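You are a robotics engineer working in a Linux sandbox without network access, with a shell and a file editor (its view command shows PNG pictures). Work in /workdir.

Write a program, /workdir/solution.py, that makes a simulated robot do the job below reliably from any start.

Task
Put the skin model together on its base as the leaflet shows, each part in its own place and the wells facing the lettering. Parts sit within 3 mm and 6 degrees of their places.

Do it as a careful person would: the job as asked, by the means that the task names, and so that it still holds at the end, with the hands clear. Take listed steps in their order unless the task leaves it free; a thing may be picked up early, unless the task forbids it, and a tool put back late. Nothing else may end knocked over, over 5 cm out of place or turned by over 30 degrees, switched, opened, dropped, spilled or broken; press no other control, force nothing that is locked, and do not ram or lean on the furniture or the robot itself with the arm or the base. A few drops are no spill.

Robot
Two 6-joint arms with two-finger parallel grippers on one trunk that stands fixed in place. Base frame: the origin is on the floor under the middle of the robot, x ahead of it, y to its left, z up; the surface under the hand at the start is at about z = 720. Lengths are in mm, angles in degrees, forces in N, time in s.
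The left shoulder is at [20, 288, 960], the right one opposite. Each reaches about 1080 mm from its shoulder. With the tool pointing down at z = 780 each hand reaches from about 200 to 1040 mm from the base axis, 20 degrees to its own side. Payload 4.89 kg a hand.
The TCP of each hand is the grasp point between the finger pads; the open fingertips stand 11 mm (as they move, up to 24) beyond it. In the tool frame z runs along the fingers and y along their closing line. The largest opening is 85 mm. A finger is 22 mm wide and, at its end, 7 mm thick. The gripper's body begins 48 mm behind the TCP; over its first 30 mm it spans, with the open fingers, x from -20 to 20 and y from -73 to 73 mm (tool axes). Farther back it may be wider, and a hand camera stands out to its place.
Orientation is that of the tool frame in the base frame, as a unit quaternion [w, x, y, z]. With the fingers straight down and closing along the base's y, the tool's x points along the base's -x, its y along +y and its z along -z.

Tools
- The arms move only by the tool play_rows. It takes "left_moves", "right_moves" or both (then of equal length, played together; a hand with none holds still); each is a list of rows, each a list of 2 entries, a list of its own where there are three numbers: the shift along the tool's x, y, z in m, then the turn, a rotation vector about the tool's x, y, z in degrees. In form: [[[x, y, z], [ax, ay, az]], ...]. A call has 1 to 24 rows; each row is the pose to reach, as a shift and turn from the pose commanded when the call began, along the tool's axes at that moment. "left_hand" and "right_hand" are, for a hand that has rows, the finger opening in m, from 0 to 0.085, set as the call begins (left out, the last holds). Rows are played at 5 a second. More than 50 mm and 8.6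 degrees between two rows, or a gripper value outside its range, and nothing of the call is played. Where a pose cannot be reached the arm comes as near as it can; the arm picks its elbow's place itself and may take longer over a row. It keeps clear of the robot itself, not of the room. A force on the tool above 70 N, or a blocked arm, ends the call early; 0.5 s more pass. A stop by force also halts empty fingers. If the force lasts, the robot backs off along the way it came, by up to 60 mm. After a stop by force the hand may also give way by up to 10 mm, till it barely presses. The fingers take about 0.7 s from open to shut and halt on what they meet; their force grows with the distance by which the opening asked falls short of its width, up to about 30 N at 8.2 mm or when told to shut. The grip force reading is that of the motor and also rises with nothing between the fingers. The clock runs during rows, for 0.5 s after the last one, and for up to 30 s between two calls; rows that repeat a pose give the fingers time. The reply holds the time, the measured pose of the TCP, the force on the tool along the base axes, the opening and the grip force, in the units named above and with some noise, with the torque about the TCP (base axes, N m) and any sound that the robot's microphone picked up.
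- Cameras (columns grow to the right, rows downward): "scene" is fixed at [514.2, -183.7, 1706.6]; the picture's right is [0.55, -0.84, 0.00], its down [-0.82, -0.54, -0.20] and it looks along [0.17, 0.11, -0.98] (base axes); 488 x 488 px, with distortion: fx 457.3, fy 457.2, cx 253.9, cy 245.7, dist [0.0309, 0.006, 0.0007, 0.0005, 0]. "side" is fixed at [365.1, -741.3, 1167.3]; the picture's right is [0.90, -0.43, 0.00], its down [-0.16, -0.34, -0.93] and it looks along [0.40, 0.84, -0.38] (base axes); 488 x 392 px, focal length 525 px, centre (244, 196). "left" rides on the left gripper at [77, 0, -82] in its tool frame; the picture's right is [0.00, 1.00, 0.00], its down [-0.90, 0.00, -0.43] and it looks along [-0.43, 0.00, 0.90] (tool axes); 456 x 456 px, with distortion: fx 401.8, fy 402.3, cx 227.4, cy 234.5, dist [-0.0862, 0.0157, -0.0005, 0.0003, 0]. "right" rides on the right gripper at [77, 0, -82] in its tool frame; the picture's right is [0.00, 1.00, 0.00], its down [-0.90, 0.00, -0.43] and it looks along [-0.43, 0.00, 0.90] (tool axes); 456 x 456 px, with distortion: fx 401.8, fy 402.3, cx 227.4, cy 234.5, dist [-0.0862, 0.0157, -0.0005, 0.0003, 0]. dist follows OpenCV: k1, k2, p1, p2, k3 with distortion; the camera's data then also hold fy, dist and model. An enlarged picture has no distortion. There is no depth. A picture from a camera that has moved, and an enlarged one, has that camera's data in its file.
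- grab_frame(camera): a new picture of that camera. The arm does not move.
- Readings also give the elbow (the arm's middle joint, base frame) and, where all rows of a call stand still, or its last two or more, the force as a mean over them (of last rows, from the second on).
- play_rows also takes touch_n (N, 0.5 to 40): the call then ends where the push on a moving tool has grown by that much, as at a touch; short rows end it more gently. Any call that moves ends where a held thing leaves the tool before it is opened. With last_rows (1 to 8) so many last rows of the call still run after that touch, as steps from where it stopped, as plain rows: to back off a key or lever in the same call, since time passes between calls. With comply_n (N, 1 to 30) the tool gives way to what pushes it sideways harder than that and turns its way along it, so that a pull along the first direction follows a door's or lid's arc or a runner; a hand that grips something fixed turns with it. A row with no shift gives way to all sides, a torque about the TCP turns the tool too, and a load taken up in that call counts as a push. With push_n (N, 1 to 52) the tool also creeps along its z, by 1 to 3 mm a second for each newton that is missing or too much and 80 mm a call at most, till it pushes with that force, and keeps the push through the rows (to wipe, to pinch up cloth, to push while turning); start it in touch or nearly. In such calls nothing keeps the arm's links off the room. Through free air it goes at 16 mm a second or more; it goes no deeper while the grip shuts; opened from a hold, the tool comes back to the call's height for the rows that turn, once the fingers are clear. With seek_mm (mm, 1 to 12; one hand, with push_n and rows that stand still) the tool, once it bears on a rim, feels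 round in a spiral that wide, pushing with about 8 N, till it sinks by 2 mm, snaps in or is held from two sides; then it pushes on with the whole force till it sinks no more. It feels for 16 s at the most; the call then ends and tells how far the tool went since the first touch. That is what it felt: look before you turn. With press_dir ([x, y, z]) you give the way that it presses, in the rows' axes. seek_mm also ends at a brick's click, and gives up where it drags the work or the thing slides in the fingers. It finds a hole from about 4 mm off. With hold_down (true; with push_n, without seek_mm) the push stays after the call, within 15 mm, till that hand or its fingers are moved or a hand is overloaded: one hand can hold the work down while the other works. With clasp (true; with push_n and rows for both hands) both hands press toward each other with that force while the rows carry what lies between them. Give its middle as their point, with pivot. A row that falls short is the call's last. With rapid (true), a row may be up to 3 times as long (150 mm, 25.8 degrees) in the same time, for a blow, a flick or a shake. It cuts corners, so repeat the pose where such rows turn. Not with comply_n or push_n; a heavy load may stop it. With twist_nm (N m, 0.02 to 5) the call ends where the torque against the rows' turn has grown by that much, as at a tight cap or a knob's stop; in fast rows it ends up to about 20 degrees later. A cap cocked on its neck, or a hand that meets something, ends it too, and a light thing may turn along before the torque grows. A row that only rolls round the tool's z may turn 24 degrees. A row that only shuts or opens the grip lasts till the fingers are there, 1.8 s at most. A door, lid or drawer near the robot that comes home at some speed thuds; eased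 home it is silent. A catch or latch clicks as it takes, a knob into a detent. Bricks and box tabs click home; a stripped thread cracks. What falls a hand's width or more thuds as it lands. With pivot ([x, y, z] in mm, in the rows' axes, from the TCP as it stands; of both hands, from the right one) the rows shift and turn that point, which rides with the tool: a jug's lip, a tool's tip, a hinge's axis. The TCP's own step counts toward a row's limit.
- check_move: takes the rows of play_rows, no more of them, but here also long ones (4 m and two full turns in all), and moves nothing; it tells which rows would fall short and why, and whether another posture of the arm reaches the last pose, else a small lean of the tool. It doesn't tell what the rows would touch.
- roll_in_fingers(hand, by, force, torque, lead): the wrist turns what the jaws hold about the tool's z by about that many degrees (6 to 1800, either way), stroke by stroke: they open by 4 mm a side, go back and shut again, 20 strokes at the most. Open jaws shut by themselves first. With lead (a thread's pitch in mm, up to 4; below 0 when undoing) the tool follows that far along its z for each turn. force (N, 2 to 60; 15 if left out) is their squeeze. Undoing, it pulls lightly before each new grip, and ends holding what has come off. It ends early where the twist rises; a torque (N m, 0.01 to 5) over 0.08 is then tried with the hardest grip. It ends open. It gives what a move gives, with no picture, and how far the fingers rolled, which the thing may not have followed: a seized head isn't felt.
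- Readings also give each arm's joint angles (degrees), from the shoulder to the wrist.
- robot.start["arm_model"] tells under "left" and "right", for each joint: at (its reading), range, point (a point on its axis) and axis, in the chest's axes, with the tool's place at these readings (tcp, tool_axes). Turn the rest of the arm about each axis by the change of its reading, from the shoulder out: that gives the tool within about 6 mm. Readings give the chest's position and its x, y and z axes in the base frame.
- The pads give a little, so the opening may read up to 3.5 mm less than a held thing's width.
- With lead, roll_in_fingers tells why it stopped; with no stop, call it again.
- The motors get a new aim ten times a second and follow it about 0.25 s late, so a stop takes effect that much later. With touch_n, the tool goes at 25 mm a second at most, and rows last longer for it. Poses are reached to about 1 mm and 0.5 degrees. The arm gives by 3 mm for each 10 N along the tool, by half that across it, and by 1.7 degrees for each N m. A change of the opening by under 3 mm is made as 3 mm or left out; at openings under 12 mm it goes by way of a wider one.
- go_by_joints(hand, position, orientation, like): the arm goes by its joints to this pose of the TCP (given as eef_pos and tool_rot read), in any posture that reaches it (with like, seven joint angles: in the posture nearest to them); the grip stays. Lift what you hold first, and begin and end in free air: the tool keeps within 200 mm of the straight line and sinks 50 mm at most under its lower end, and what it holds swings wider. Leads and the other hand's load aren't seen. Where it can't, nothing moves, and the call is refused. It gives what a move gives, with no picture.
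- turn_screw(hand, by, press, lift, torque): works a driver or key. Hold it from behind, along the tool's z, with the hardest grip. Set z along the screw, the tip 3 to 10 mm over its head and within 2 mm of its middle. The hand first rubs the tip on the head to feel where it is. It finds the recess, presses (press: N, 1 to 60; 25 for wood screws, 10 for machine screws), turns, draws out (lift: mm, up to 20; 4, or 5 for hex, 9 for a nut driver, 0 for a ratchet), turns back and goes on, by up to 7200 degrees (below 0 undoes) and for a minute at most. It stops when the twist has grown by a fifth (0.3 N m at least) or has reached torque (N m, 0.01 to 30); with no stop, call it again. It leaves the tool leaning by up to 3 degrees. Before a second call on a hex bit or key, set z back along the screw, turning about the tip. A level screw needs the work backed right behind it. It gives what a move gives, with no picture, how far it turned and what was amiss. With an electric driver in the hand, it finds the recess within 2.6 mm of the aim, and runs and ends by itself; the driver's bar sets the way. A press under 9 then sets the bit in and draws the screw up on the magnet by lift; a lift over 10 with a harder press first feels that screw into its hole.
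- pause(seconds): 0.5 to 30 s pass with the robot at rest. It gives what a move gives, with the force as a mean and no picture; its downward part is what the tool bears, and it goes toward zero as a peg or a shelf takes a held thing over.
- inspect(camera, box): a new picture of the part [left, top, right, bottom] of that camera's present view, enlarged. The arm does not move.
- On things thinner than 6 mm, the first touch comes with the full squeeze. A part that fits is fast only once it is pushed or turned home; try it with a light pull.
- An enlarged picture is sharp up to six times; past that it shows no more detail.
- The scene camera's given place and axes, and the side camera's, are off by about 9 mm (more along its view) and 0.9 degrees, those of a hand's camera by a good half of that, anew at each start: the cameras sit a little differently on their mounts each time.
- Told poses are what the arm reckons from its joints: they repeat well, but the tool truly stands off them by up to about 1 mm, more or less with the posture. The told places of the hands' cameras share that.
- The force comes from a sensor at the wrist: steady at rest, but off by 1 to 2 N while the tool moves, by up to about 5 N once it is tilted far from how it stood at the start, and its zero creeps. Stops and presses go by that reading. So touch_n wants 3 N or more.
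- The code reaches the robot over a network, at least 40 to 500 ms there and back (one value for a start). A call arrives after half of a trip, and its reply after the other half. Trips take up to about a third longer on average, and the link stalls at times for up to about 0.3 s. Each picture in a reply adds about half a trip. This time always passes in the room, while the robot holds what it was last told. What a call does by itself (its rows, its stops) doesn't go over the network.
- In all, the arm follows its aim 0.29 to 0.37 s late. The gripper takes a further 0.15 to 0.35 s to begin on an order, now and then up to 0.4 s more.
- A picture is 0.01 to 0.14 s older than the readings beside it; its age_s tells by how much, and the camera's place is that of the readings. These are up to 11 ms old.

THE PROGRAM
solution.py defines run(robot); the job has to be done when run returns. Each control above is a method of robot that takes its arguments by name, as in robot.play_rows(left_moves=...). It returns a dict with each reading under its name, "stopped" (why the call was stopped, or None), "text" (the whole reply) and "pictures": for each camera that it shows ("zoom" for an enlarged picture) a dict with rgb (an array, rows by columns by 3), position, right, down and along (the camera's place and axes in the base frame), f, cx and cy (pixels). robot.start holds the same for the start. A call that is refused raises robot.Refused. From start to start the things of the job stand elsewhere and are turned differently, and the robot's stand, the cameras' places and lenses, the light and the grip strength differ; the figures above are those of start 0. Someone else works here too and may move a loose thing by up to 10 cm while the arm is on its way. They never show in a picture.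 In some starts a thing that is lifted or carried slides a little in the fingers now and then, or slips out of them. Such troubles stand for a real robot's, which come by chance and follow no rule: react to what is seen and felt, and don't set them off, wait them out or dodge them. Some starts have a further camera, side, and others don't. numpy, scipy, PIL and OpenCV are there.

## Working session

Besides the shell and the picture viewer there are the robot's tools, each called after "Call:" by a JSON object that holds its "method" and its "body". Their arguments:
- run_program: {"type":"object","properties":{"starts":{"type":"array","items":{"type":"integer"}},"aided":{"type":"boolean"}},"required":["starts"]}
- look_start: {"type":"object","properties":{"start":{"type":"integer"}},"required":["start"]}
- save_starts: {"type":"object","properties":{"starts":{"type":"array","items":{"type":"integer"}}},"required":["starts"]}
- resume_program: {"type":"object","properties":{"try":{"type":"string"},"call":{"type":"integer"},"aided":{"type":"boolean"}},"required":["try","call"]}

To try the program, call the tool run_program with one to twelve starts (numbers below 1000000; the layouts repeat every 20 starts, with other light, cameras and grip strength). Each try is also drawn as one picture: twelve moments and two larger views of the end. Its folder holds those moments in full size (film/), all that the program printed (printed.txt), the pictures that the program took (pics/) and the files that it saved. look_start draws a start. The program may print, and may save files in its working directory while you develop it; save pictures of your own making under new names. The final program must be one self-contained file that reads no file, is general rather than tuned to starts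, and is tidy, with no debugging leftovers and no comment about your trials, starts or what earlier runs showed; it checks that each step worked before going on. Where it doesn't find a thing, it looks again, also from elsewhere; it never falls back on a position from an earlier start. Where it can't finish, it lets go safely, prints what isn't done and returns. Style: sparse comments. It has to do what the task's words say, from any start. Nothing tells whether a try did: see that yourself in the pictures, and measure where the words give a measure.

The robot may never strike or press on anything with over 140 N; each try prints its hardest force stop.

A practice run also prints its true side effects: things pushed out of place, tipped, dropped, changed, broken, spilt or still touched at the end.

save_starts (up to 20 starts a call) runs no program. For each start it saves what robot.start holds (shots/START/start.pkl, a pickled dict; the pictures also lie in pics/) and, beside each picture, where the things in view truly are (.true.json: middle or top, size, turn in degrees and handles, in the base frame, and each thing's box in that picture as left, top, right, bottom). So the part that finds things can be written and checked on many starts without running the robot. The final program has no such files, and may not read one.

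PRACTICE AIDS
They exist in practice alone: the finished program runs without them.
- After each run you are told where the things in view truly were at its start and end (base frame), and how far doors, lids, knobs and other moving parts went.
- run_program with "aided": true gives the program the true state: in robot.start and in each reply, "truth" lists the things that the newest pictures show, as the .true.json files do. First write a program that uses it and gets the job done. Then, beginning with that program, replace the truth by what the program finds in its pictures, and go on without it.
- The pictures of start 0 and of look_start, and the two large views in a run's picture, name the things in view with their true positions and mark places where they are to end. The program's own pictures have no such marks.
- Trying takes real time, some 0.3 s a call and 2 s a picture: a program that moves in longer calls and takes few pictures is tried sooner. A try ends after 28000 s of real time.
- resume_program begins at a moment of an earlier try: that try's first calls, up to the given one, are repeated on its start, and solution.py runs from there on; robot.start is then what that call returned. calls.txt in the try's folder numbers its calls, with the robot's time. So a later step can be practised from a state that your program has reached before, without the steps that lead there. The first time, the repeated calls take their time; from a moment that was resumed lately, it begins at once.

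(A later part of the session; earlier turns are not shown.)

```bash
cd /workdir && ls && wc -l src/*.py && cat mk.sh && ls runs | tail -20
```

```text
build.py
c0.npy
dbg.py
dev
ed.py
k.sh
l.sh
lib.py
lib0.py
m.py
meas.py
meas2.py
mk.sh
mont.py
o.py
pics
runs
shots
solution.py
src
src_v1
start0
tab.py
tab2.py
v
  180 src/a_geom.py
  300 src/b_shapes.py
  326 src/c_vision.py
  101 src/d_arm.py
  299 src/e_bench.py
  341 src/f_job.py
 1547 total
cd /workdir
python3 build.py lib.py src/e_bench.py src/f_job.py
python3 build.py dbg.py src/e_bench.py src/f_job.py dev/debug.py
if [ "$1" = final ]; then cp lib.py solution.py; else cp dbg.py solution.py; fi
python3 -m pyflakes lib.py 2>/dev/null; python3 -c "import lib"
if [ "$1" = drop ]; then sed -i "s/^_DROPS = \[\]/_DROPS = '$2'.split(',')/" solution.py; fi
017_start67
017_start68
017_start69
017_start70
017_start71
018_start62
018_start69
019_start72
019_start73
019_start74
019_start75
019_start76
019_start78
020_start80
020_start81
020_start83
020_start85
020_start87
020_start91
replay
```

```bash
cd /workdir && cat src/f_job.py
```

```text
# The job

Plan = namedtuple("Plan", "cost arm grip held goal")
Push = namedtuple("Push", "arm first last goal")


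class Job(Bench):
    """Takes the parts one by one to their seats."""

    def __init__(self, robot):
        super().__init__(robot)
        self.robot = robot
        self.shaken = False

    def stance(self, arm, part, poses, grip, obstacles, costs, limit):
        """The cheapest of these poses of a part at which the hand can use the grip, and its cost."""
        tools = poses @ grip.pose
        lean, yaw = attitude(tools)
        costs = costs + (norm(lean) / 30) ** 2 + ((yaw + 30 * arm.outward) / 200) ** 2 + 8 * np.abs(tools[:, 2, 1])
        costs[(norm(lean) > 53) | (np.abs(yaw) > 135)] = np.inf
        costs += 3 * arm.snagged(tools)
        best = None
        for index in np.argsort(costs):
            if costs[index] >= limit:
                break
            hand = np.concatenate([boxes(raised(tools[index], up), hand_blocks(grip.opening)) for up in (0, 20, 45)])
            room = clearance(hand, obstacles)
            cost = costs[index] + 3 * ramp(room, 2.8, 1) + ramp(room, 10, 1)
            if room > 1 and cost < limit and all(arm.reaches(raised(tools[index], up)) for up in (0, 110)):
                limit, best = cost, poses[index]
        return limit, best

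    def plan(self, part, start, goals, costs, limit):
        """The best arm and grip to take a part from one pose to any of some others, or None."""
        obstacles, starts, best = self.obstacles(part), part.shape.equals(start), None
        nearest = min(norm(arm.shoulder - start[:3, 3]) for arm in self.arms)
        for grip, arm in product(sorted(part.shape.grips, key=lambda grip: grip.cost), self.arms):
            cost = grip.cost + (norm(arm.shoulder - start[:3, 3]) - nearest) / 100
            taking, held = self.stance(arm, part, starts, grip, obstacles, cost, limit)
            if held is not None:
                total, goal = self.stance(arm, part, goals, grip, obstacles, taking + costs(goals @ grip.pose), limit)
                if goal is not None:
                    limit, best = total, Plan(total, arm, grip, held, goal)
        return best

    def plan_to_seat(self, part, start, limit=14.0):
        def costs(tools):
            # Upright and, on a peg, with the jaws' flat side to the front, where the other hand watches from.
            sideways = np.abs(tools[:, :3, 1] @ self.base.pose[:3, 1]) * (part.shape.kind == "peg")
            return 3 * sideways + 99 * (angle(tools[:, :3, 2], -Z) > 33)

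        return self.plan(part, start, part.shape.equals(raised(part.goal, part.shape.drop)), costs, limit)

    def spots(self, part):
        """Sets of poses in which a part would lie free, the most handy first."""
        shape, obstacles = part.shape, self.obstacles(part)
        grid = carry(self.board.pose, list(product(range(-280, 121, 40), range(-160, 161, 40), [0])))
        grid[:, 2] = self.floor(grid)
        deep, wide = shape.size[0] / 2 + 40, shape.radius + 25
        free = [at for at in grid if at[2] < self.table + BOARD_HEIGHT + 1 and norm(at - part.middle) > 30
                and clearance(boxes(frame(at), [(-deep, deep, -wide, wide, 3, 120)]), obstacles) > 1
                and abs(self.beyond_board(at)) > deep]
        free.sort(key=lambda at: norm(at - part.middle) + at[0])
        for rest, at in product(shape.rests(), free[:4]):
            yield np.concatenate([shape.equals(frame(at, yaw * Z) @ rest) for yaw in (0, 180)])

    def plan_to_lift(self, part, start, limit=14.0):
        return self.plan(part, start, part.shape.equals(raised(start, 120)), lambda tools: 0.0, limit)

    def plan_to_spot(self, part, start):
        plans = (self.plan(part, start, goals, lambda tools: 0.0, 22.0) for goals in self.spots(part))
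        return self.plan_to_lift(part, start) and next(filter(None, plans), None)

    def plan_to_shove(self, part, plan_next):
        """A plan to push a hemmed-in part by its end till the next plan can be made."""
        obstacles, limit, best = self.obstacles(part), 14.0, None
        level = part.shape.equals(part.pose)[0]
        lengthwise = unit(level[:3, np.argmax(part.shape.size * (np.abs(level[2, :3]) < 0.7))] * (X + Y))
        for travel, way in product(range(120, 29, -15), (lengthwise, -lengthwise)):
            swept = [boxes(frame(step * way + 3 * Z) @ level, part.shape.blocks) for step in range(5, travel + 6, 15)]
            if clearance(np.concatenate(swept), obstacles) < -2:
                continue
            then = plan_next(part, frame((travel - 3) * way) @ level, limit - travel / 100)
            if then:
                cost, push = self.stroke(part, way, travel, obstacles, then.cost + travel / 100, limit)
                limit, best = cost, push or best
        return best

    def stroke(self, part, way, travel, obstacles, spent, limit):
        """The cheapest stroke of the shut fingers that pushes a part this way, and its cost."""
        outline = corners(boxes(part.shape.equals(part.pose)[0], part.shape.blocks)).reshape(-1, 3)
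        depth = (part.middle - outline) @ way
        behind = part.middle - (depth.max() + 19) * way
        behind[2] = max(outline[depth > depth.max() - 12, 2].min(), self.floor(behind[None])[0] + 3)
        best = None
        for aside, tilt, turn, arm in product((0, 6, -6, 10, -10), (0, 8, -8, 16, -16), range(0, 360, 90), self.arms):
            yaw = (np.degrees(np.arctan2(way[1], way[0])) + turn + 180) % 360 - 180
            cost = spent + abs(aside) / 5 + abs(tilt) / 30 + (turn % 180 > 0) + norm(arm.shoulder - behind) / 1000
            if cost >= limit or abs(yaw) > 135:
                continue
            tip = frame(behind + aside * np.cross(Z, way) + abs(tilt) / 8 * Z, tilt * Y)
            first = tip @ frame(turn=yaw * Z) @ DOWN @ frame(-finger_length(0) * Z)
            last = frame((travel + (12 if turn % 180 else 8)) * way + 2 * Z) @ first
            hand = np.array([boxes(pose, hand_blocks(0)) for pose in between(first, last, 15)])
            tips, rest = (clearance(half.reshape(-1, 5, 3), obstacles) for half in np.split(hand, [4], axis=1))
            cost += 2 * ramp(rest, 10, 3) + arm.snagged(first)
            if cost < limit and tips > 2 and rest > 3 and all(arm.reaches(raised(end, 110)) for end in (first, last)):
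                limit, best = cost, Push(arm, first, last, frame(travel * way) @ part.pose)
        return limit, best

    def shove(self, part, push):
        arm = push.arm
        self.park(self.other(arm))
        self.approach(arm, push.first, 0)
        self.recheck(arm, part)
        arm.fingers(0)
        if not arm.move(push.first, step=5, touch=4):
            arm.snags.append(push.first)
            raise Setback(f"something is in the way beside the {part.name}")
        free = arm.move(push.last, step=5, touch=7 if part.shape.kind == "layer" else 4)
        part.pose = frame((arm.tool - push.last)[:3, 3] * (X + Y)) @ push.goal
        arm.move(frame(5 * unit((push.first - push.last)[:3, 3]) + Z) @ arm.aim)
        if not free:
            raise Setback(f"the {part.name} does not slide freely")

    def approach(self, arm, tool, width):
        """Bring the open hand to the lowest point above this pose at which it is well clear, also at that width."""
        obstacles, hand = self.obstacles(), hand_blocks(OPEN) + hand_blocks(width) + hand_blocks(arm.width)
        for up in range(15, 150, 5):
            if self.headroom(boxes(raised(tool, up), hand), obstacles) > 9:
                break
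        self.go(arm, raised(tool, up), OPEN)

    def recheck(self, arm, part):
        """A last look at a part from right above it."""
        before = part.pose
        view = self.look(arm.camera, part.surroundings(8))
        score = self.measure(part, [view], [(1.5, 1.5, 0.1, 0.1, 0.1, 1), SLID])
        shift, turn = part.off(before)
        if score < part.shape.least - 0.1 or norm(shift) > 5 or turn > 5:
            raise Setback(f"the {part.name} is no longer where it was")

    def take(self, part, plan):
        arm, grip = plan.arm, plan.grip
        self.park(self.other(arm))
        part.pose = plan.held
        self.approach(arm, part.pose @ grip.pose, OPEN)
        self.recheck(arm, part)
        tool = part.pose @ grip.pose
        arm.move(raised(tool, arm.aim[2, 3] - tool[2, 3]), width=grip.opening)
        arm.fingers(grip.opening)
        if not arm.move(tool, step=5, touch=4) and norm(arm.tool[:3, 3] - tool[:3, 3]) > 1.5:
            arm.snags.append(tool)
            raise Setback(f"the fingers met something on their way to the {part.name}")
        arm.fingers(max(0, grip.span - 14))
        if not -min(4, 0.85 * grip.span) < arm.width - grip.span < 2.5:
            arm.fingers(max(grip.opening, arm.width + 8))
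            part.mistaken.append(part.middle)
            raise Setback(f"the fingers did not close on the {part.name}")
        held = inv(arm.tool) @ part.pose
        squeezed = frame((held @ grip.pose)[:3, 3] * (X + Z), turn_of(held @ grip.pose) * Y)
        arm.load, arm.grip, arm.in_hand = part, grip, squeezed @ inv(grip.pose)
        part.mistaken = []
        arm.move(raised(arm.aim, 14), step=7)

    def built(self):
        return [self.base] + [part for part in self.parts if part.done]

    def sight(self, part, arms, again=2):
        """Pictures of a part at the model, each lined up with what is already built."""
        points = np.concatenate([part.surroundings(8), corners(boxes(part.goal, [(-30, 30, -35, 35, 0, 30)]))])
        views = [self.look(arm.camera, points) for arm in arms]
        for arm, view in zip(arms, views):
            owners = [view]
            if arm.load:
                part.pose = arm.tool @ arm.in_hand
                owners.append(part)
            slack = Slack(owners, (0.6, 0.6, 0.6, 0.12, 0.12, 0.12), view.pose)
            wide = part.solid + np.outer((0, 0, 0, 0, 3), X + Y + Z)
            fit(self.built(), [view], [slack], (2, 1.2, 0.8), lambda thing: np.concatenate([self.cover(thing), wide]))
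        top = copy([thing for thing in self.built() if thing.shape.axis is None][-1])
        cover = np.concatenate([wide] + [thing.solid for thing in self.built() if thing.shape is not top.shape])
        before, score = top.pose, likeness(top, views, cover)
        best = settle(top, views, SLID, lambda thing: cover)
        if score > max(0.4, best - 0.12):
            return views
        if best < SURE or not again:
            self.base.lost = True
            raise Setback("the model is no longer where it was")
        self.base.pose = top.pose @ inv(before) @ self.base.pose
        self.carry_along()
        return self.sight(part, arms, again - 1)

    def check_load(self, arm, views):
        """Measure how the part sits in the fingers now."""
        part = arm.load
        guess = part.pose
        pads = guess @ inv(arm.in_hand) @ frame((finger_length(arm.width) - 6) * Z)
        spreads = [(3, 0.4, 3, 1, 4, 1), (3, 0.4, 9, 1, 5, 1), (8, 0.6, 8, 2, 18, 2)]
        if self.measure(part, views, spreads, pads) < part.shape.least - 0.12:
            raise Setback(f"the {part.name} does not sit in the fingers as it should")
        arm.in_hand = arm.in_hand @ inv(guess) @ part.pose

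    def watchers(self, arm, travel):
        """Post the other hand where it sees the load on its way down. Returns the arms whose cameras see it."""
        part, helper = arm.load, self.other(arm)
        busy = np.concatenate([arm.solid(raised(arm.aim, -down)) for down in np.linspace(-40, travel, 5)])
        options = [(yaw * helper.outward, tilt, distance) for distance, tilt, yaw
                   in product((290, 340, 400), (42, 30), (-50, -65) if part.shape.kind == "vessel" else (-20, -40))]
        post = self.best_vantage(helper, part, options, avoid=busy)
        if post is None:
            return [arm]
        self.go(helper, raised(post, -part.stages[0] / 3), OPEN)
        return [arm, helper]

    def insert(self, arm, goal):
        """Lower the held part into its seat: by sight till it has entered, then giving way to what guides it."""
        part = arm.load
        entry = part.stages[0]
        self.go(arm, raised(goal, entry + SAG + 8) @ inv(arm.in_hand))
        arms = self.watchers(arm, entry + SAG + 8)
        nudges = 0.9 * np.array([NONE, NONE, X, -X, Y, -Y, NONE])
        stops, aligned, hanging = 0, False, arm.force
        for _ in range(16):
            self.check_load(arm, self.sight(part, arms))
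            shift, turn = part.off(part.goal)
            seated = frame(nudges[stops]) @ part.nearest(part.goal) @ inv(part.pose) @ arm.tool
            height = shift[2]
            if height < part.stages[-1] - 4 and turn < 2:
                seated = frame(GIVE * (arm.force - hanging) * (X + Y) - height * Z) @ arm.tool
            elif not aligned and height > entry + 1:
                arm.move(raised(seated, max(height, entry + 6)), raised(seated, entry + 3), step=10)
                height, aligned = entry + 3, True
                if norm(shift[:2]) > 2 or turn > 2:
                    continue
            depth = max([stage - 9 for stage in part.stages if 24 < stage < height + 5], default=-1.5)
            free = arm.move(raised(seated, height - 1), raised(seated, depth), step=4, touch=5 + min(stops, 3) * 1.5)
            if arm.tool[2, 3] - seated[2, 3] < part.shape.drop + 1.5:
                self.release(arm)
                return arms
            if not free:
                stops, aligned = stops + 1, False
                if stops == len(nudges):
                    break
                arm.move(raised(arm.aim, 4))
        raise Setback(f"the {part.name} does not go into its place")

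    def release(self, arm):
        arm.load = None
        arm.fingers(arm.grip.opening)
        arm.move(raised(arm.aim, 12), step=6)
        arm.move(raised(arm.aim, 48))

    def confirm(self, part, arms):
        """Check that a part which was just let go sits in its place."""
        arms[0].fingers(OPEN)
        part.pose = part.nearest(part.goal)
        score = settle(part, self.sight(part, arms), (2, 2, 2, 2, 2, 2), self.cover)
        for arm in arms[1:]:
            self.park(arm)
        if score > part.shape.least and part.tick_off():
            for arm in self.arms:
                arm.snags = []

    def put_down(self, arm, goal):
        part = arm.load
        above = goal @ inv(arm.in_hand)
        while self.headroom(arm.solid(above), self.obstacles(part)) < 9:
            above = raised(above, 5)
        self.go(arm, above)
        arm.move(raised(goal, -6) @ inv(arm.in_hand), step=4, touch=3)
        self.release(arm)

    def advance(self, part):
        """One step with a part: seat it, or else make it easier to take."""
        if part.lost or part.pose is None:
            self.clear_hands()
            self.find(part)
        self.examine(part)
        if part.done:
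            return
        uncovered = list(takewhile(lambda thing: thing.shape.axis is not None, reversed(self.built())))
        on_top = part.shape.kind == "layer" and any(clearance(part.solid, thing.solid) < 4 for thing in uncovered)
        if self.shaken and uncovered and not on_top:
            self.shaken = False
            for thing in uncovered:
                thing.done = False
        elif not on_top and (plan := self.plan_to_seat(part, part.pose)):
            self.take(part, plan)
            self.shaken = True
            self.confirm(part, self.insert(plan.arm, plan.goal))
            self.shaken = not part.done
        elif not on_top and part.shape.kind == "layer" and (push := self.plan_to_shove(part, self.plan_to_seat)):
            self.shove(part, push)
        elif plan := self.plan_to_spot(part, part.pose):
            self.take(part, plan)
            self.put_down(plan.arm, plan.goal)
        elif push := self.plan_to_shove(part, self.plan_to_lift):
            self.shove(part, push)
        else:
            part.mistaken.append(part.middle)
            raise Setback(f"there is no way to take the {part.name}")

    def clear_hands(self):
        """Lay down what is held, if need be right below the hand, and take both hands away."""
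        for arm in sorted(self.arms, key=lambda arm: (arm.load is not None, arm.tool[0, 3])):
            if part := arm.load:
                obstacles = self.obstacles(part)
                goals = (self.stance(arm, part, poses, arm.grip, obstacles, 0.0, 20.0)[1] for poses in self.spots(part))
                below = raised(part.pose, self.table - part.middle[2])
                self.put_down(arm, next((goal for goal in goals if goal is not None), below))
            self.park(arm)

    def attempt(self, step, times=1):
        for _ in range(times):
            try:
                step()
                return True
            except (Setback, self.robot.Refused) as setback:
                print(f"Setback: {setback}.")
        return False

    def missing(self):
        return [part for part in self.parts if not part.done]

    def assemble(self):
        if self.attempt(self.prepare, times=3):
            while self.missing() and (part := self.missing()[0]).tries < TRIES:
                part.tries += 1
                part.lost = not self.attempt(partial(self.advance, part))


def run(robot):
    job = Job(robot)
    try:
        job.assemble()
    finally:
        if not job.attempt(job.clear_hands, times=3):
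            print("The hands could not be taken clear.")
        names = ", ".join(part.name for part in job.missing())
        print(f"Not in place: {names}." if names else "The skin model is put together.")
```

```bash
cd /workdir && cat src/e_bench.py src/d_arm.py
```

```text
# Finding things

# How far a part may be from where it is thought to be: along and round x, y and z.
STILL, LEVEL, ROUGH = (1, 1, 1, 0.3, 0.3, 1), (3.5, 3.5, 3, 1.5, 1.5, 4), (12, 12, 8, 0.5, 0.5, 5)
SLID, ASKEW = (10, 10, 0.1, 0.1, 0.1, 8), (10, 10, 12, 15, 15, 15)


class Bench:
    """What is known of the things on the table, and the looking and travelling that it takes."""

    def __init__(self, robot):
        self.arms = [Arm(robot, side) for side in ("left", "right")]
        self.scene = Camera(robot, "scene")
        self.base, self.board = Thing("base", base_shape()), Thing("board", board_shape())
        self.dish = Thing("dish", dish_shape())
        self.parts = leaflet_parts(self.base)

    @property
    def table(self):
        return TABLE if self.base.pose is None else self.base.pose[2, 3] - BOARD_HEIGHT

    def other(self, arm):
        return self.arms[arm is self.arms[0]]

    def cover(self, but=None):
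        things = [thing for thing in (self.base, self.board, self.dish, *self.parts) if thing is not but]
        return np.concatenate([np.empty((0, 5, 3))] + [thing.solid for thing in things if thing.pose is not None])

    def obstacles(self, but=None):
        room = [boxes(frame(self.table * Z), [(0, 2000, -2000, 2000, -50, 0)])]
        if self.board.pose is not None:
            room.append(boxes(self.board.pose @ frame(LEAFLET_FOOT * X, LEAFLET_LEAN * Y), [LEAFLET]))
        return np.concatenate([self.cover(but), *room])

    def beyond_board(self, points):
        return (np.abs(carry(inv(self.board.pose), points)) - self.board.shape.size / 2)[..., :2].max(axis=-1)

    def floor(self, points):
        """The height of what a loose thing at each of these places would lie on."""
        level = np.full(len(points), self.table)
        for thing in (self.board, self.base, *(p for p in self.parts if p.done and p.shape.kind == "layer")):
            over = np.all((np.abs(carry(inv(thing.pose), points)) < thing.shape.size / 2)[:, :2], axis=1)
            level[over] = thing.pose[2, 3] + thing.shape.size[2]
        return level

    def look(self, camera, points=None):
        view = camera.look(points)
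        for arm in self.arms:
            view.blind(boxes(arm.tool, (finger_blocks if arm is camera.arm else hand_blocks)(arm.width)))
        return view

    def measure(self, part, views, spreads, axes=None):
        """Fit a part, farther and farther from where it should be, till it matches well. Returns its likeness."""
        guess, results = part.pose, []
        for order, spread in enumerate(spreads):
            part.pose = guess
            results.append((settle(part, views, spread, self.cover, axes) - 0.025 * order, part.pose))
            if results[-1][0] > part.shape.least + 0.2:
                break
        score, part.pose = max(results, key=lambda result: result[0])
        return score

    def headroom(self, solid, obstacles):
        """Clearance from all that is known and, off the board, from what else may lie there."""
        points = corners(solid).reshape(-1, 3)
        if self.board.pose is not None:
            points = points[self.beyond_board(points) > 30]
        return min(clearance(solid, obstacles), points[:, 2].min(initial=np.inf) - self.table - CLUTTER_HEIGHT)

    def route(self, arm, goal):
        """The lowest free crossing from above the hand to above the goal."""
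        helper = self.other(arm)
        obstacles = np.concatenate([self.obstacles(arm.load), helper.solid(helper.tool)])
        for height in max(arm.aim[2, 3], goal[2, 3]) + np.r_[0:220:15, -30:-150:-30]:
            a, b = (raised(pose, max(0, height - pose[2, 3])) for pose in (arm.aim, goal))
            across = frame(b[:3, 3] - a[:3, 3])
            for way in ([a, b], [a, across @ a, b], [a, inv(across) @ b, b]):
                poses = [pose for leg in zip(way, way[1:]) for pose in between(*leg, 12)]
                if (all(self.headroom(arm.solid(pose), obstacles) > 7 for pose in poses)
                        and all(arm.reaches(pose) for pose in poses[4::4] + way[np.allclose(a, arm.aim):])):
                    return way
        raise Setback(f"the {arm.side} arm finds no free way")

    def go(self, arm, goal, width=None):
        """Rise, cross over and come down at the goal, feeling the way where things may stand."""
        arm.snags.append(goal)
        way = self.route(arm, goal)
        low = self.table + MODEL_HEIGHT - corners(arm.solid(goal))[..., 2].min()
        slow = np.clip(low, 0, way[-1][2, 3] - goal[2, 3])
        there = arm.move(*way, raised(goal, slow), step=25 if arm.load else 45, width=width)
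        if not there or (slow > 0 and not arm.move(goal, step=8, touch=8)):
            raise Setback(f"the {arm.side} arm was stopped on its way")
        arm.snags.pop()

    def park(self, arm):
        if norm(arm.tool[:3, 3] - arm.rest[:3, 3]) > 20:
            self.go(arm, arm.rest)

    def seek(self, thing, height, views, spread):
        """Look for a thing that stands at this height; its pose stays as it was if it is not in the pictures."""
        before = thing.pose
        grid = np.array(list(product(range(450, 1000, 16), range(-640, 641, 16), range(-80, 91, 10))))
        poses = frame(grid * (X + Y) + height * Z, grid * Z)
        poses = poses[np.any([view.shows(poses[:, :3, 3], -60) for view in views], axis=0)]
        thing.pose = poses[np.argmax(match(thing.shape, poses, views, 8, count=60))]
        if settle(thing, views, spread, lambda thing: self.cover(thing)[:0]) < 0.62:
            thing.pose = before

    def find_base(self):
        for camera in (self.scene, *(arm.camera for arm in self.arms)):
            for arm in self.arms:
                self.park(arm)
            if camera.arm:
                self.go(camera.arm, camera.vantage(np.array([700, 100 * camera.arm.outward, TABLE]), 0, 0, 500))
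            self.seek(self.base, TABLE + BOARD_HEIGHT, [self.look(camera)], ROUGH)
            if self.base.pose is not None:
                return
        raise Setback("the base is not to be seen")

    def carry_along(self):
        """What is on the base goes with it."""
        for part in self.parts:
            if part.done:
                part.pose = part.goal

    def calibrate(self, arm):
        """Find how the camera sits on the hand from views all round the base. Returns the base's pose."""
        base, views = self.base, []
        for yaw, tilt, distance in ((0, 0, 330), (45, 20, 260), (90, 0, 215), (-45, 20, 260), (-90, 0, 215)):
            self.go(arm, arm.camera.vantage(carry(base.pose, 26 * Z), yaw * arm.outward, tilt, distance), OPEN)
            views.append(self.look(arm.camera, base.surroundings(20)))
            if len(views) == 1:
                settle(base, views, (15, 15, 10, 1, 1, 3), self.cover)
            slacks = [Slack(views, (8, 8, 8, 1, 1, 1)), Slack([base], (20, 20, 20, 1, 1, 3), frame(base.middle))]
            fit([base], views, slacks, (14, 10, 7, 4, 2.5, 1.5, 1, 0.8), self.cover)
            arm.camera.fix = inv(views[0].told) @ views[0].pose
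        if min(likeness(base, [view], self.cover(base)) for view in views) < 0.65:
            arm.camera.fix = np.eye(4)
            raise Setback(f"the views of the {arm.side} camera do not agree")
        arm.camera.balance(views, base)
        self.park(arm)
        return frame(base.pose[:3, 3], turn_of(base.pose) * Z)

    def prepare(self):
        """Bring the three cameras and both arms to agree on where the base is."""
        base, board = self.base, self.board
        base.pose = board.pose = None
        self.find_base()
        rough = base.pose
        poses = np.array([self.calibrate(arm) for arm in self.arms])
        agreed = frame(poses[:, :3, 3].mean(axis=0), turn_of(poses).mean(axis=0))
        for arm, pose in zip(self.arms, poses):
            arm.correct(agreed[:3, 3] - pose[:3, 3])
        base.pose = rough
        view = self.look(self.scene, base.surroundings(60))
        if settle(base, [view], ROUGH, self.cover) > 0.6:
            self.scene.fix = inv(view.told) @ frame(agreed[:3, 3] - base.pose[:3, 3]) @ view.pose
            self.scene.balance([view], base)
        base.pose = agreed
        board.pose = agreed @ frame((BOARD_AHEAD, 0, -BOARD_HEIGHT))
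        views = self.tiles(1)
        slacks = [Slack(views, (10, 10, 10, 1, 1, 1)), Slack([board], (2, 2, 0.1, 0.01, 0.01, 0.2), board.pose)]
        fit([base, board], views, slacks, (10, 7, 5, 3, 2, 1.2), self.cover)
        self.scene.fix = inv(views[0].told) @ views[0].pose
        self.locate(views)
        self.find_dish()

    def find_dish(self):
        """Look on both sides of the board for the dish, which the hands have to keep clear of."""
        for arm in self.arms:
            if self.dish.pose is None:
                beside = carry(self.board.pose, (-60, 400 * arm.outward, 0))
                self.go(arm, arm.camera.vantage(beside, 0, 15, 420), OPEN)
                self.seek(self.dish, self.table, [self.look(arm.camera)], SLID)
                self.park(arm)

    def tiles(self, spread):
        """Scene pictures of the board and, with a spread over one, of more table round it."""
        places = spread * np.array(list(product((-150, 80), (-250, 0, 250), [0])))
        tile = spread * np.array([(-120, 120, -135, 135, 0, 30)])
        return [self.look(self.scene, corners(boxes(self.board.pose @ frame(at), tile))) for at in places]

    def doubt(self, part, poses):
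        """What speaks against these poses before any picture is asked."""
        middles = carry(poses, part.shape.middle)
        doubt = (0.1 if part.lost else 0.2) * ramp(self.beyond_board(middles), 60, 220)
        if part.shape.kind != "vessel":
            doubt += 0.08 * (poses[..., 2, 2] < 0.7)
        for place in part.mistaken:
            doubt += 0.12 * (norm(middles - place) < 25)
        for thing in self.parts:
            if thing is not part and thing.pose is not None and thing.shape.kind == part.shape.kind:
                inside = np.abs(carry(inv(thing.pose), middles) - thing.shape.middle) < thing.shape.size / 2 + 3
                doubt += inside.all(axis=-1)
        return doubt

    def search(self, part, views):
        """Look for a part all over these pictures. Returns its likeness; its pose is None if it is not there."""
        shape, results = part.shape, [(0, None)]

        def weigh(poses):
            for part.pose in poses:
                score = self.measure(part, views, [LEVEL, ASKEW] if part.lost else [LEVEL])
                if score > shape.least:
                    results.append((score - self.doubt(part, part.pose), part.pose))
            score, part.pose = max(results, key=lambda result: result[0])
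            return score

        known = [p.goal for p in self.parts if p.host is part.host and p.host.done and not p.done]
        known += [] if part.pose is None else [part.pose]
        best = weigh([*candidates(shape, views, self.floor, partial(self.doubt, part), 6 + 4 * part.lost), *known])
        if part.pose is not None and shape.kind == "layer":
            best = weigh(part.pose @ frame(shape.middle, 180 * np.eye(3)) @ frame(-shape.middle))
        return best

    def locate(self, views):
        """Check on the loose parts, and search for those that are not where they were."""
        loose = [part for part in self.parts if not part.done and not part.lost]
        for part in loose:
            if part.pose is not None and self.measure(part, views, [STILL]) < part.shape.least + 0.1:
                part.pose = None
        for part in loose:
            if part.pose is None and self.search(part, views) < part.shape.least:
                part.pose = None

    def outlooks(self):
        """Pictures of the table: from above, then farther out, then by the hands' cameras."""
        views = self.tiles(1)
        self.locate(views)
        yield views
        yield self.tiles(1.6)
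        for arm in self.arms:
            for x, y, yaw in ((-60, 30, -45), (70, 80, -45), (40, 300, -45), (-170, 250, 0), (-330, 100, -90)):
                target = carry(self.board.pose, (x, y * arm.outward, 20))
                tool = arm.camera.vantage(target, yaw * arm.outward, 10, 320)
                if arm.reaches(tool) and not arm.snagged(tool):
                    self.go(arm, tool, OPEN)
                    yield [self.look(arm.camera)]
            self.park(arm)

    def find(self, part):
        """Look for a part till a find is convincing; after each mistake it has to be more so."""
        if self.base.lost:
            self.seek(self.base, self.base.pose[2, 3], [self.look(self.scene, self.base.surroundings(110))], SLID)
            self.carry_along()
            self.base.lost = False
        part.pose, part.lost, results = None, True, []
        for views in self.outlooks():
            results.append((self.search(part, views), part.pose))
            score, part.pose = max(results, key=lambda result: result[0])
            if score > part.shape.least + 0.06 * (1 + len(part.mistaken)):
                break
        if part.pose is None:
            raise Setback(f"the {part.name} is not to be seen")

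    def best_vantage(self, arm, part, options, avoid=None, unlike=()):
        """Of these (yaw, tilt, distance), the free and reachable one that shows the part best."""
        points, cover = carry(part.pose, part.shape.edges[::5, :3]), self.cover(part)
        ranked = []
        for order, option in enumerate(options):
            tool = arm.camera.vantage(part.middle, *option)
            eye = arm.camera.aimed(tool).eye
            hidden = np.mean(first_hit(eye, points, cover, shrink=0.8) < 1)
            alike = sum(ramp(angle(unit(eye - part.middle), unit(view.eye - part.middle)), 45, 10) for view in unlike)
            ranked.append((hidden + alike + arm.snagged(tool) + 0.015 * order, order, tool))
        for _, _, tool in sorted(ranked):
            solid = boxes(tool, hand_blocks(OPEN))
            if (self.headroom(solid, self.obstacles()) > 12 and arm.reaches(tool)
                    and (avoid is None or clearance(solid, avoid) > 35)):
                return tool
        return None

    def examine(self, part):
        """Measure a part where it lies, from two sides that both show it clearly."""
        arm = min(self.arms, key=lambda arm: norm(arm.shoulder - part.middle))
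        self.park(self.other(arm))
        near = 165 + 1.2 * part.shape.radius
        options = [(yaw * arm.outward, tilt, distance) for distance, tilt, yaw
                   in product((near, near + 70), (15, 0, 30), (0, -40, -80, 40, 80))]
        tried, views, place = [], [], part.middle
        while len(views) < 2:
            tool = self.best_vantage(arm, part, options, unlike=tried)
            if tool is None or len(tried) > 2 * len(views) + 1:
                part.mistaken.append(place)
                raise Setback(f"the {part.name} is not where it was seen")
            self.go(arm, tool, OPEN)
            before, view = part.pose, self.look(arm.camera, part.surroundings(16))
            if self.measure(part, [*views, view], [LEVEL, ASKEW]) < part.shape.least + 0.2 and not views:
                view = self.look(arm.camera, part.surroundings(70))
                self.search(part, [view])
            tried.append(view)
            if part.pose is not None and all(likeness(part, [v], self.cover(part)) > SURE for v in (*views, view)):
                views.append(view)
            else:
                part.pose = before
        lowest = corners(boxes(part.shape.equals(part.pose)[0], part.shape.blocks))[..., 2].min()
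        gap = lowest - self.floor(part.middle[None])[0]
        if not part.tick_off() and abs(gap) < 3:
            part.pose = raised(part.pose, -gap)
# The arms

class Arm:
    """One arm: its readings, its reach and its moves."""

    def __init__(self, robot, side):
        self.robot, self.side = robot, side
        start = robot.start
        self.model = {key: np.array(value) for key, value in start["arm_model"][side].items()}
        self.chest = from_axes(start["chest position"], *start["chest axes"])
        self.shoulder = carry(self.chest, self.model["point"][0])
        self.outward = np.sign(self.shoulder[1])
        self.rest = frame((390, 480 * self.outward, TABLE + 190)) @ DOWN
        self.offset = np.eye(4)
        self.load = None
        self.in_hand = self.grip = None
        self.snags = []
        self.read(start)
        self.aim = self.tool
        self.camera = Camera(robot, side, self)

    def read(self, reply):
        w, x, y, z = reply[f"{self.side}_tool_rot"]
        turn = Rotation.from_quat([x, y, z, w]).as_rotvec(degrees=True)
        self.tool = self.offset @ frame(reply[f"{self.side}_eef_pos"], turn)
        self.width = reply[f"{self.side}_width"]
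        self.force = np.array(reply[f"{self.side}_wrist_force"])
        if self.load:
            self.load.pose = self.tool @ self.in_hand

    def correct(self, shift):
        self.offset, self.tool, self.aim = (frame(shift) @ pose for pose in (self.offset, self.tool, self.aim))

    def reaches(self, tool):
        """Whether the joints can bring the tool to this pose, well inside their ranges."""
        model = self.model
        turns = np.zeros(len(model["at"]))
        home = from_axes(model["tcp"], *model["tool_axes"])
        for goal in blend(self.chest @ home, tool, [0.25, 0.5, 0.75] + [1] * 5):
            chain = [self.chest]
            for link in frame(model["point"], model["axis"] * turns[:, None]) @ frame(-model["point"]):
                chain.append(chain[-1] @ link)
            here, chain = chain[-1] @ home, np.array(chain[:-1])
            axes = np.einsum("kij,kj->ki", chain[:, :3, :3], model["axis"])
            points = np.einsum("kij,kj->ki", chain[:, :3, :3], model["point"]) + chain[:, :3, 3]
            slope = np.hstack([np.radians(np.cross(axes, here[:3, 3] - points)), 4 * axes])
            error = np.concatenate([goal[:3, 3] - here[:3, 3], 4 * turn_of(goal @ inv(here))])
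            step = np.linalg.solve(slope @ slope.T + 0.01 * np.eye(len(turns)), slope @ error)
            turns += step / max(1, np.abs(step).max() / 45)
            turns = np.clip(turns, model["range"][:, 0] + 14 - model["at"], model["range"][:, 1] - 8 - model["at"])
        return norm(error) < 1

    def snagged(self, tools):
        """How often the hand has lately failed to get to poses like these."""
        return sum((norm((tools - snag)[..., :2, 3]) < 12) * (np.abs(tools[..., :3, 1] @ snag[:3, 1]) > 0.8)
                   for snag in self.snags)

    def solid(self, tool):
        """The room that the hand takes, with its load and some way for that to sag."""
        loads = [boxes(raised(tool @ self.in_hand, -sag), self.load.shape.blocks) for sag in (0, SAG) if self.load]
        return np.concatenate([boxes(tool, hand_blocks(self.width)), *loads])

    def play(self, poses, width=None, touch=None):
        """Play poses as the rows of one call. Returns whether the last one was reached."""
        steps = inv(self.aim) @ np.array(poses)
        call = {f"{self.side}_moves": np.stack([steps[:, :3, 3] / 1000, turn_of(steps)], axis=1).tolist()}
        if width is not None:
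            call[f"{self.side}_hand"] = float(min(width, OPEN)) / 1000
        if touch:
            call["touch_n"] = touch
        reply = self.robot.play_rows(**call)
        self.read(reply)
        there = not reply["stopped"] and norm(self.tool[:3, 3] - poses[-1][:3, 3]) < 4
        self.aim = blend(poses[-1], self.tool, [0.35])[0] if there else self.tool
        if self.load and self.width < self.grip.span - min(5, 0.85 * self.grip.span):
            lost, self.load = self.load, None
            self.fingers(self.grip.opening)
            raise Setback(f"the {lost.name} slipped out of the fingers")
        return there

    def move(self, *stops, step=45, width=None, touch=None):
        """Go through these poses in straight lines, and come to rest at the last."""
        rows = [self.aim]
        for stop in stops:
            if not np.allclose(stop, rows[-1]):
                rows.extend(between(rows[-1], stop, step)[1:])
        rows = rows[1:] + rows[-1:]
        return all(self.play(rows[i:i + 20], width, touch) for i in range(0, len(rows), 20))

    def fingers(self, width):
        """Set the opening and wait till the fingers are there or stand still."""
        self.play([self.aim] * 2, width)
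        for _ in range(3):
            before = self.width
            if abs(before - width) < 2:
                break
            self.play([self.aim])
            if abs(self.width - before) < 0.5:
                break
```

```bash
cd /workdir && cat src/b_shapes.py
```

```text
# Shapes

Grip = namedtuple("Grip", "pose span opening cost")


class Shape:
    """What a thing looks like, the room it takes and the ways to hold it.

    A mark is a row: point, tangent, two normals that both have to face the eye, the radius by
    which a round outline stands off the point, and a weight. Edges are marks; so is paint,
    where a negative weight means that the colour must be absent.
    """

    def __init__(self, kind, size, spacing):
        self.kind, self.size, self.spacing = kind, np.array(size, float), spacing
        self.middle = self.size[2] / 2 * Z
        self.radius = norm(self.size) / 2
        self.blocks = [(-size[0] / 2, size[0] / 2, -size[1] / 2, size[1] / 2, 0, size[2])]
        self.edges = np.empty((0, 14))
        self.paint = {}
        self.anchors = []
        self.grips = []
        self.axis = None
        self.least = {"layer": 0.68, "vessel": 0.62}.get(kind, 0.54)
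        self.drop = {"vessel": 6.5, "peg": 4.0}.get(kind, 0.0)

    @staticmethod
    def marks(points, tangent, face=NONE, other=NONE, bulge=0.0, weight=1.0):
        rows = np.empty((len(points), 14))
        rows[:, 0:3], rows[:, 3:6], rows[:, 6:9], rows[:, 9:12] = points, tangent, face, other
        rows[:, 12], rows[:, 13] = bulge, weight
        return rows

    def along(self, a, b, **looks):
        a, b = np.array(a, float), np.array(b, float)
        count = max(2, round(norm(b - a) / self.spacing))
        return self.marks(a + np.outer((np.arange(count) + 0.5) / count, b - a), unit(b - a), **looks)

    def line(self, a, b, **looks):
        self.edges = np.vstack([self.edges, self.along(a, b, **looks)])

    def tube(self, a, b, radius, **looks):
        for side in (1, -1):
            self.line(a, b, bulge=side * radius, **looks)

    def ring(self, centre, radius, face, rim=False, weight=1.0):
        turns = np.linspace(0, 2 * np.pi, 16, endpoint=False)
        out = np.outer(np.cos(turns), X) + np.outer(np.sin(turns), np.cross(face, X))
        for sides in ((face, NONE), (-face, out))[:1 + rim]:
            rows = self.marks(np.array(centre) + radius * out, np.cross(face, out), *sides, weight=weight)
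            self.edges = np.vstack([self.edges, rows])

    def outline(self, rounding=0.0, side_weight=1.0):
        half = self.size / 2 - rounding
        for a, b in permutations((X, Y, Z, -X, -Y, -Z), 2):
            if a @ b == 0:
                centre, way = self.middle + (a + b) * half, np.cross(a, b) * half
                self.line(centre - way, centre + way, face=a, other=-b if rounding else NONE,
                          bulge=rounding, weight=1 if a[2] else side_weight)

    def notch(self, centre, half):
        self.edges = self.edges[np.any(np.abs(self.edges[:, :3] - centre) > half, axis=1)]

    def stripe(self, colour, a, b, **looks):
        self.paint[colour] = np.vstack([self.paint.get(colour, self.edges[:0]), self.along(a, b, **looks)])

    def tube_paint(self, colour, a, b, radius):
        for side in (1, -1):
            self.stripe(colour, a, b, bulge=side * radius * 0.5)
            self.stripe(colour, a, b, bulge=side * (radius + 3), weight=-0.5)

    def grip(self, tip, closing, pointing, span, play, cost):
        for y in (closing, -closing):
            pose = from_axes(tip - finger_length(span) * pointing, np.cross(y, pointing), y, pointing)
            if clearance(boxes(pose, palm_blocks(span)), boxes(np.eye(4), self.blocks)) > 4:
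                self.grips.append(Grip(pose, span, span + play, cost))

    def bar_grips(self, faces, depths, plays, shifts, leans):
        """Grips across a long thing, from above these faces."""
        for face, depth, play, shift, lean in product(faces, depths, plays, shifts, np.radians(leans)):
            sin, cos, closing = np.sin(lean), np.cos(lean), np.cross(Y, face)
            tip = self.middle + shift * Y + (abs(self.size @ face) / 2 - depth + 11 * abs(sin)) * face
            cost = 2.5 * (depth < depths[0]) + 0.3 * (play < plays[0]) + (shift / 20) ** 2
            self.grip(tip, closing, sin * Y - cos * face, abs(self.size @ closing), play, cost)

    def equals(self, pose):
        """All poses in which the thing looks and fits the same."""
        if self.axis is None:
            return pose[None]
        level = np.cross(pose[2, :3], self.axis)
        spin = np.degrees(np.arctan2(level @ np.cross(self.axis, X), level @ X))
        if norm(level) < 0.1:
            spin = -np.degrees(np.arctan2(pose[1, 0], pose[0, 0]))
        spins = frame(turn=np.outer(spin + np.arange(0, 360, 15), self.axis))
        if self.kind == "vessel":
            spins = np.concatenate([spins, spins @ frame(turn=180 * Z)])
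        return pose @ frame(self.middle) @ spins @ frame(-self.middle)

    def rests(self):
        """The ways it can lie on a level surface, the most handy first, with its middle above the origin."""
        turns = (NONE, 90 * X, -90 * X, 180 * Y, 90 * Y, -90 * Y)[:{"layer": 6, "peg": 2}.get(self.kind, 1)]
        turned = [frame(turn=turn) @ frame(-self.middle) for turn in turns]
        return [raised(pose, abs(pose[2, :3] @ self.size) / 2) for pose in turned]


def board_shape():
    shape = Shape("fixture", (310, 500, BOARD_HEIGHT), 12)
    shape.outline(rounding=1.5)
    shape.blocks += [(-116, -94, y - 11, y + 11, 8, 17) for y in (-225, -175, 175, 225)]
    shape.blocks += [(x - 4, x + 4, y - 12, y + 12, 8, 22) for x in (-45, 15) for y in (-200, 200)]
    for y in (-240, -115, 115, 240):
        shape.stripe("dark", (-145, y, 8), (30, y, 8))
    return shape


def base_shape():
    shape = Shape("fixture", (110, 190, BASE_HEIGHT), 4)
    shape.outline(rounding=3.8, side_weight=0.3)
    for x, y in POSTS:
        shape.tube((x, y, BASE_HEIGHT + 4), (x, y, POST_TOP - 3), 4)
        shape.ring((x, y, POST_TOP), 2.1, Z, weight=0.5)
        shape.blocks.append((x - 4, x + 4, y - 4, y + 4, BASE_HEIGHT, POST_TOP))
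    for x in (-32, 45):
        shape.stripe("pale", (x, -88, BASE_HEIGHT), (x, 88, BASE_HEIGHT))
    for a, b in (((-70, -95), (-70, 95)), ((-55, 110), (55, 110)), ((-55, -110), (55, -110))):
        shape.stripe("dark", (*a, 0), (*b, 0))
    return shape


def dish_shape():
    shape = Shape("fixture", (170, 170, 40), 6)
    for out, way in product((X, -X, Y, -Y), repeat=2):
        if np.cross(out, way)[2] > 0:
            shape.stripe("pale", 83 * (out - way) + 40 * Z, 83 * (out + way) + 40 * Z)
            for half in (85, 81):
                shape.line(half * (out - way) + 40 * Z, half * (out + way) + 40 * Z)
    shape.blocks.append((-75, 75, -75, 75, 40, 55))
    return shape


def layer_shape(height, colour):
    shape = Shape("layer", (56, 152, height), 4)
    shape.outline(side_weight=0.3)
    for face, level in ((Z, height), (-Z, 0)):
        for x, y in POSTS:
            shape.ring((x, y, level - 0.7 * face[2]), 4.5, face)
        for x in (-8, 22):
            shape.stripe(colour, (x, -72, level), (x, 72, level), face=face)
    for face in (X, -X):
        shape.stripe(colour, shape.middle + 28 * face - 72 * Y, shape.middle + 28 * face + 72 * Y,
                     face=face, weight=0.3)
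    deep = min(height - 3, 20)
    shape.bar_grips([Z], (deep, 8), (12, 7), (0, 14, -14, 28, -28), (0, 15, -15, 30, -30))
    shape.bar_grips([Z, -Z, X, -X], [deep], [12], (0, 28, -28), (0, 45, -45))
    shape.anchors = [("hole", 4.5, [(x, y, z) for x, y in POSTS for z in (height, 0)]),
                     (colour, height / 2, [(0, y, height / 2) for y in range(-56, 57, 28)])]
    return shape


def fat_shape():
    shape = layer_shape(26, "yellow")
    for y in GROOVES:
        shape.notch((0, y, 26), (30, 7, 1))
        for side in (-6.3, 6.3):
            shape.line((-28, y + side, 26), (28, y + side, 26), face=Z)
    return shape


def dermis_shape():
    shape = layer_shape(36, "pink")
    for y in GROOVES:
        shape.notch((0, y, 0), (30, 7, 1))
        for side in (-6.3, 6.3):
            shape.line((-28, y + side, 0), (28, y + side, 0), face=-Z)
    for x, y in WELLS:
        shape.ring((x, y, 35.2), 7.5, Z, weight=1.3)
        shape.notch((-30, y, 36), (2.5, 7, 1))
        for side in (-4.9, 4.9):
            shape.line((-28, y + side, 14), (-28, y + side, 34), face=-X, weight=0.4)
    return shape


def epidermis_shape():
    shape = layer_shape(13, "tan")
    for x, y in WELLS:
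        shape.ring((x, y, 12.4), 3.5, Z)
        shape.ring((x, y, 0.6), 3.5, -Z)
    return shape


def vessel_shape(colour):
    shape = Shape("vessel", (12, 84, 12), 3)
    shape.axis = Y
    shape.tube((0, -41, 6), (0, 41, 6), 6)
    shape.tube_paint(colour, (0, -40, 6), (0, 40, 6), 6)
    for end in (1, -1):
        shape.ring((0, 41.6 * end, 6), 5.8, end * Y, rim=True, weight=1.5)
        shape.stripe(colour, (0, 50 * end, 6), (0, 59 * end, 6), weight=-2)
    shape.anchors = [(colour, 6, [(0, y, 6) for y in range(-32, 33, 16)])]
    shape.bar_grips([Z], [10], [8], (0, 20, -20, 42, -42), range(-30, 31, 10))
    return shape


def peg_shape(height, colour, stem_colour, profile, collar):
    shape = Shape("peg", (14, 14, height), 1.5)
    shape.axis = Z
    shape.blocks = [(-7, 7, -7, 7, 0, 21.5), (-2.2, 2.2, -2.2, 2.2, 21.5, height)]
    for z in np.arange(profile[0][0], profile[0][-1], 3):
        shape.tube(z * Z, (z + 3) * Z, np.interp(z + 1.5, *profile))
    shape.tube(24 * Z, (height - 2) * Z, STEM / 2, weight=min(1, 25 / (height - 26)))
    shape.ring(1.2 * Z, profile[1][0], -Z, rim=True)
    shape.ring(21.4 * Z, collar, Z, rim=True, weight=0.6)
    shape.ring((height - 1.3) * Z, 1.9, Z, rim=True, weight=0.3)
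    shape.tube_paint(colour, 3 * Z, 20 * Z, 7)
    shape.stripe(stem_colour, 25 * Z, (height - 2) * Z)
    shape.anchors = [(colour, 7, [(0, 0, z) for z in (8, 12, 16, 20)])]
    if stem_colour == colour:
        shape.stripe(colour, (height + 4) * Z, (height + 13) * Z, weight=-3)
        shape.stripe(colour, -7 * Z, -10 * Z, weight=-3)
    else:
        shape.anchors.append(("hole", 2.5, [(0, 0, z) for z in range(26, height, 8)]))
    for lean in (0, 15, 40, 50, 70, 90):
        sin, cos = np.sin(np.radians(lean)), np.cos(np.radians(lean))
        beyond = 11 * cos if lean < 35 else 5.5
        start = max(25.5 if lean < 35 else 24, height - 32)
        corner = beyond * Y + (start + min((beyond + 7) * sin / max(cos, 0.01), 22 * sin)) * Z
        shape.grip(corner - 11 * (cos * Y + sin * Z), X, sin * Y - cos * Z, STEM, 11, lean / 200)
    shape.grip(5 * Y + 11 * Z, X, Y, 14, 10, 1)
    for depth, shift in product((4.5, 1.5), (0, 6, -6)):
        shape.grip(depth * Y + shift * X + shape.middle, Z, Y, height, 10, 8 - 1.5 * depth + abs(shift) / 6)
    return shape


class Thing:
    """A shape at a pose. A part also has a seat on a host, and heights at which it engages."""

    def __init__(self, name, shape, host=None, seat=None, stages=()):
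        self.name, self.shape = name, shape
        self.host, self.seat, self.stages = host, seat, stages
        self.pose = None
        self.done = self.lost = False
        self.tries = 0
        self.mistaken = []

    @property
    def middle(self):
        return carry(self.pose, self.shape.middle)

    @property
    def solid(self):
        return boxes(self.pose, self.shape.blocks)

    @property
    def goal(self):
        return self.host.pose @ self.seat

    def surroundings(self, margin):
        return corners(self.solid + np.outer((0, 0, 0, 0, margin), X + Y + Z))

    def nearest(self, pose):
        """Of all poses that equal this one, that which takes the least turn to reach."""
        if self.shape.axis is None:
            return pose
        now, wanted = self.pose[:3, :3] @ self.shape.axis, pose[:3, :3] @ self.shape.axis
        if self.shape.kind == "vessel" and now @ wanted < 0:
            wanted = -wanted
        turn = unit(np.cross(now, wanted)) * angle(now, wanted)
        return frame(carry(pose, self.shape.middle), turn) @ frame(-self.middle) @ self.pose

    def off(self, pose):
        """The shift and the angle between where it is and that pose."""
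        return self.middle - carry(pose, self.shape.middle), norm(turn_of(self.pose @ inv(self.nearest(pose))))

    def tick_off(self):
        """Count it as done if it is in its seat."""
        if self.host.done or not self.host.host:
            shift, turn = self.off(self.goal)
            if norm(shift) < 2.2 and turn < 4.5:
                self.pose, self.done = self.goal, True
        return self.done


def leaflet_parts(base):
    """The parts in the leaflet's order; the wells read HAIR SWEAT NERVE HAIR."""
    post = POST_TOP - BASE_HEIGHT
    fat = Thing("fat layer", fat_shape(), base, frame(BASE_HEIGHT * Z), (post,))
    dermis = Thing("dermis", dermis_shape(), base, frame((BASE_HEIGHT + 26) * Z), (post - 26,))
    epidermis = Thing("epidermis", epidermis_shape(), base, frame((BASE_HEIGHT + 62) * Z),
                      (68 - WELL_DEPTH, post - 62))
    vessels = [Thing(name, vessel_shape(colour), fat, frame((0, y, 19.8), 90 * Z), (6,))
               for name, colour, y in zip(("artery", "vein"), ("red", "blue"), GROOVES)]
    hair = peg_shape(68, "cream", "dark", ((3, 6, 12, 18, 21), (6.8, 7, 5.8, 6.8, 7)), 7)
    gland = peg_shape(46, "teal", "teal", ((2, 17), (6.55, 6.55)), 5)
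    nerve = peg_shape(40, "purple", "purple", ((2, 20), (6.6, 6.6)), 6.8)
    pegs = [Thing(name, shape, dermis, frame((*WELLS[well], 36 - WELL_DEPTH)), (WELL_DEPTH,))
            for name, shape, well in (("sweat gland", gland, 1), ("nerve ending", nerve, 2),
                                      ("left hair", hair, 0), ("right hair", hair, 3))]
    return [fat, *vessels, dermis, *pegs, epidermis]
```

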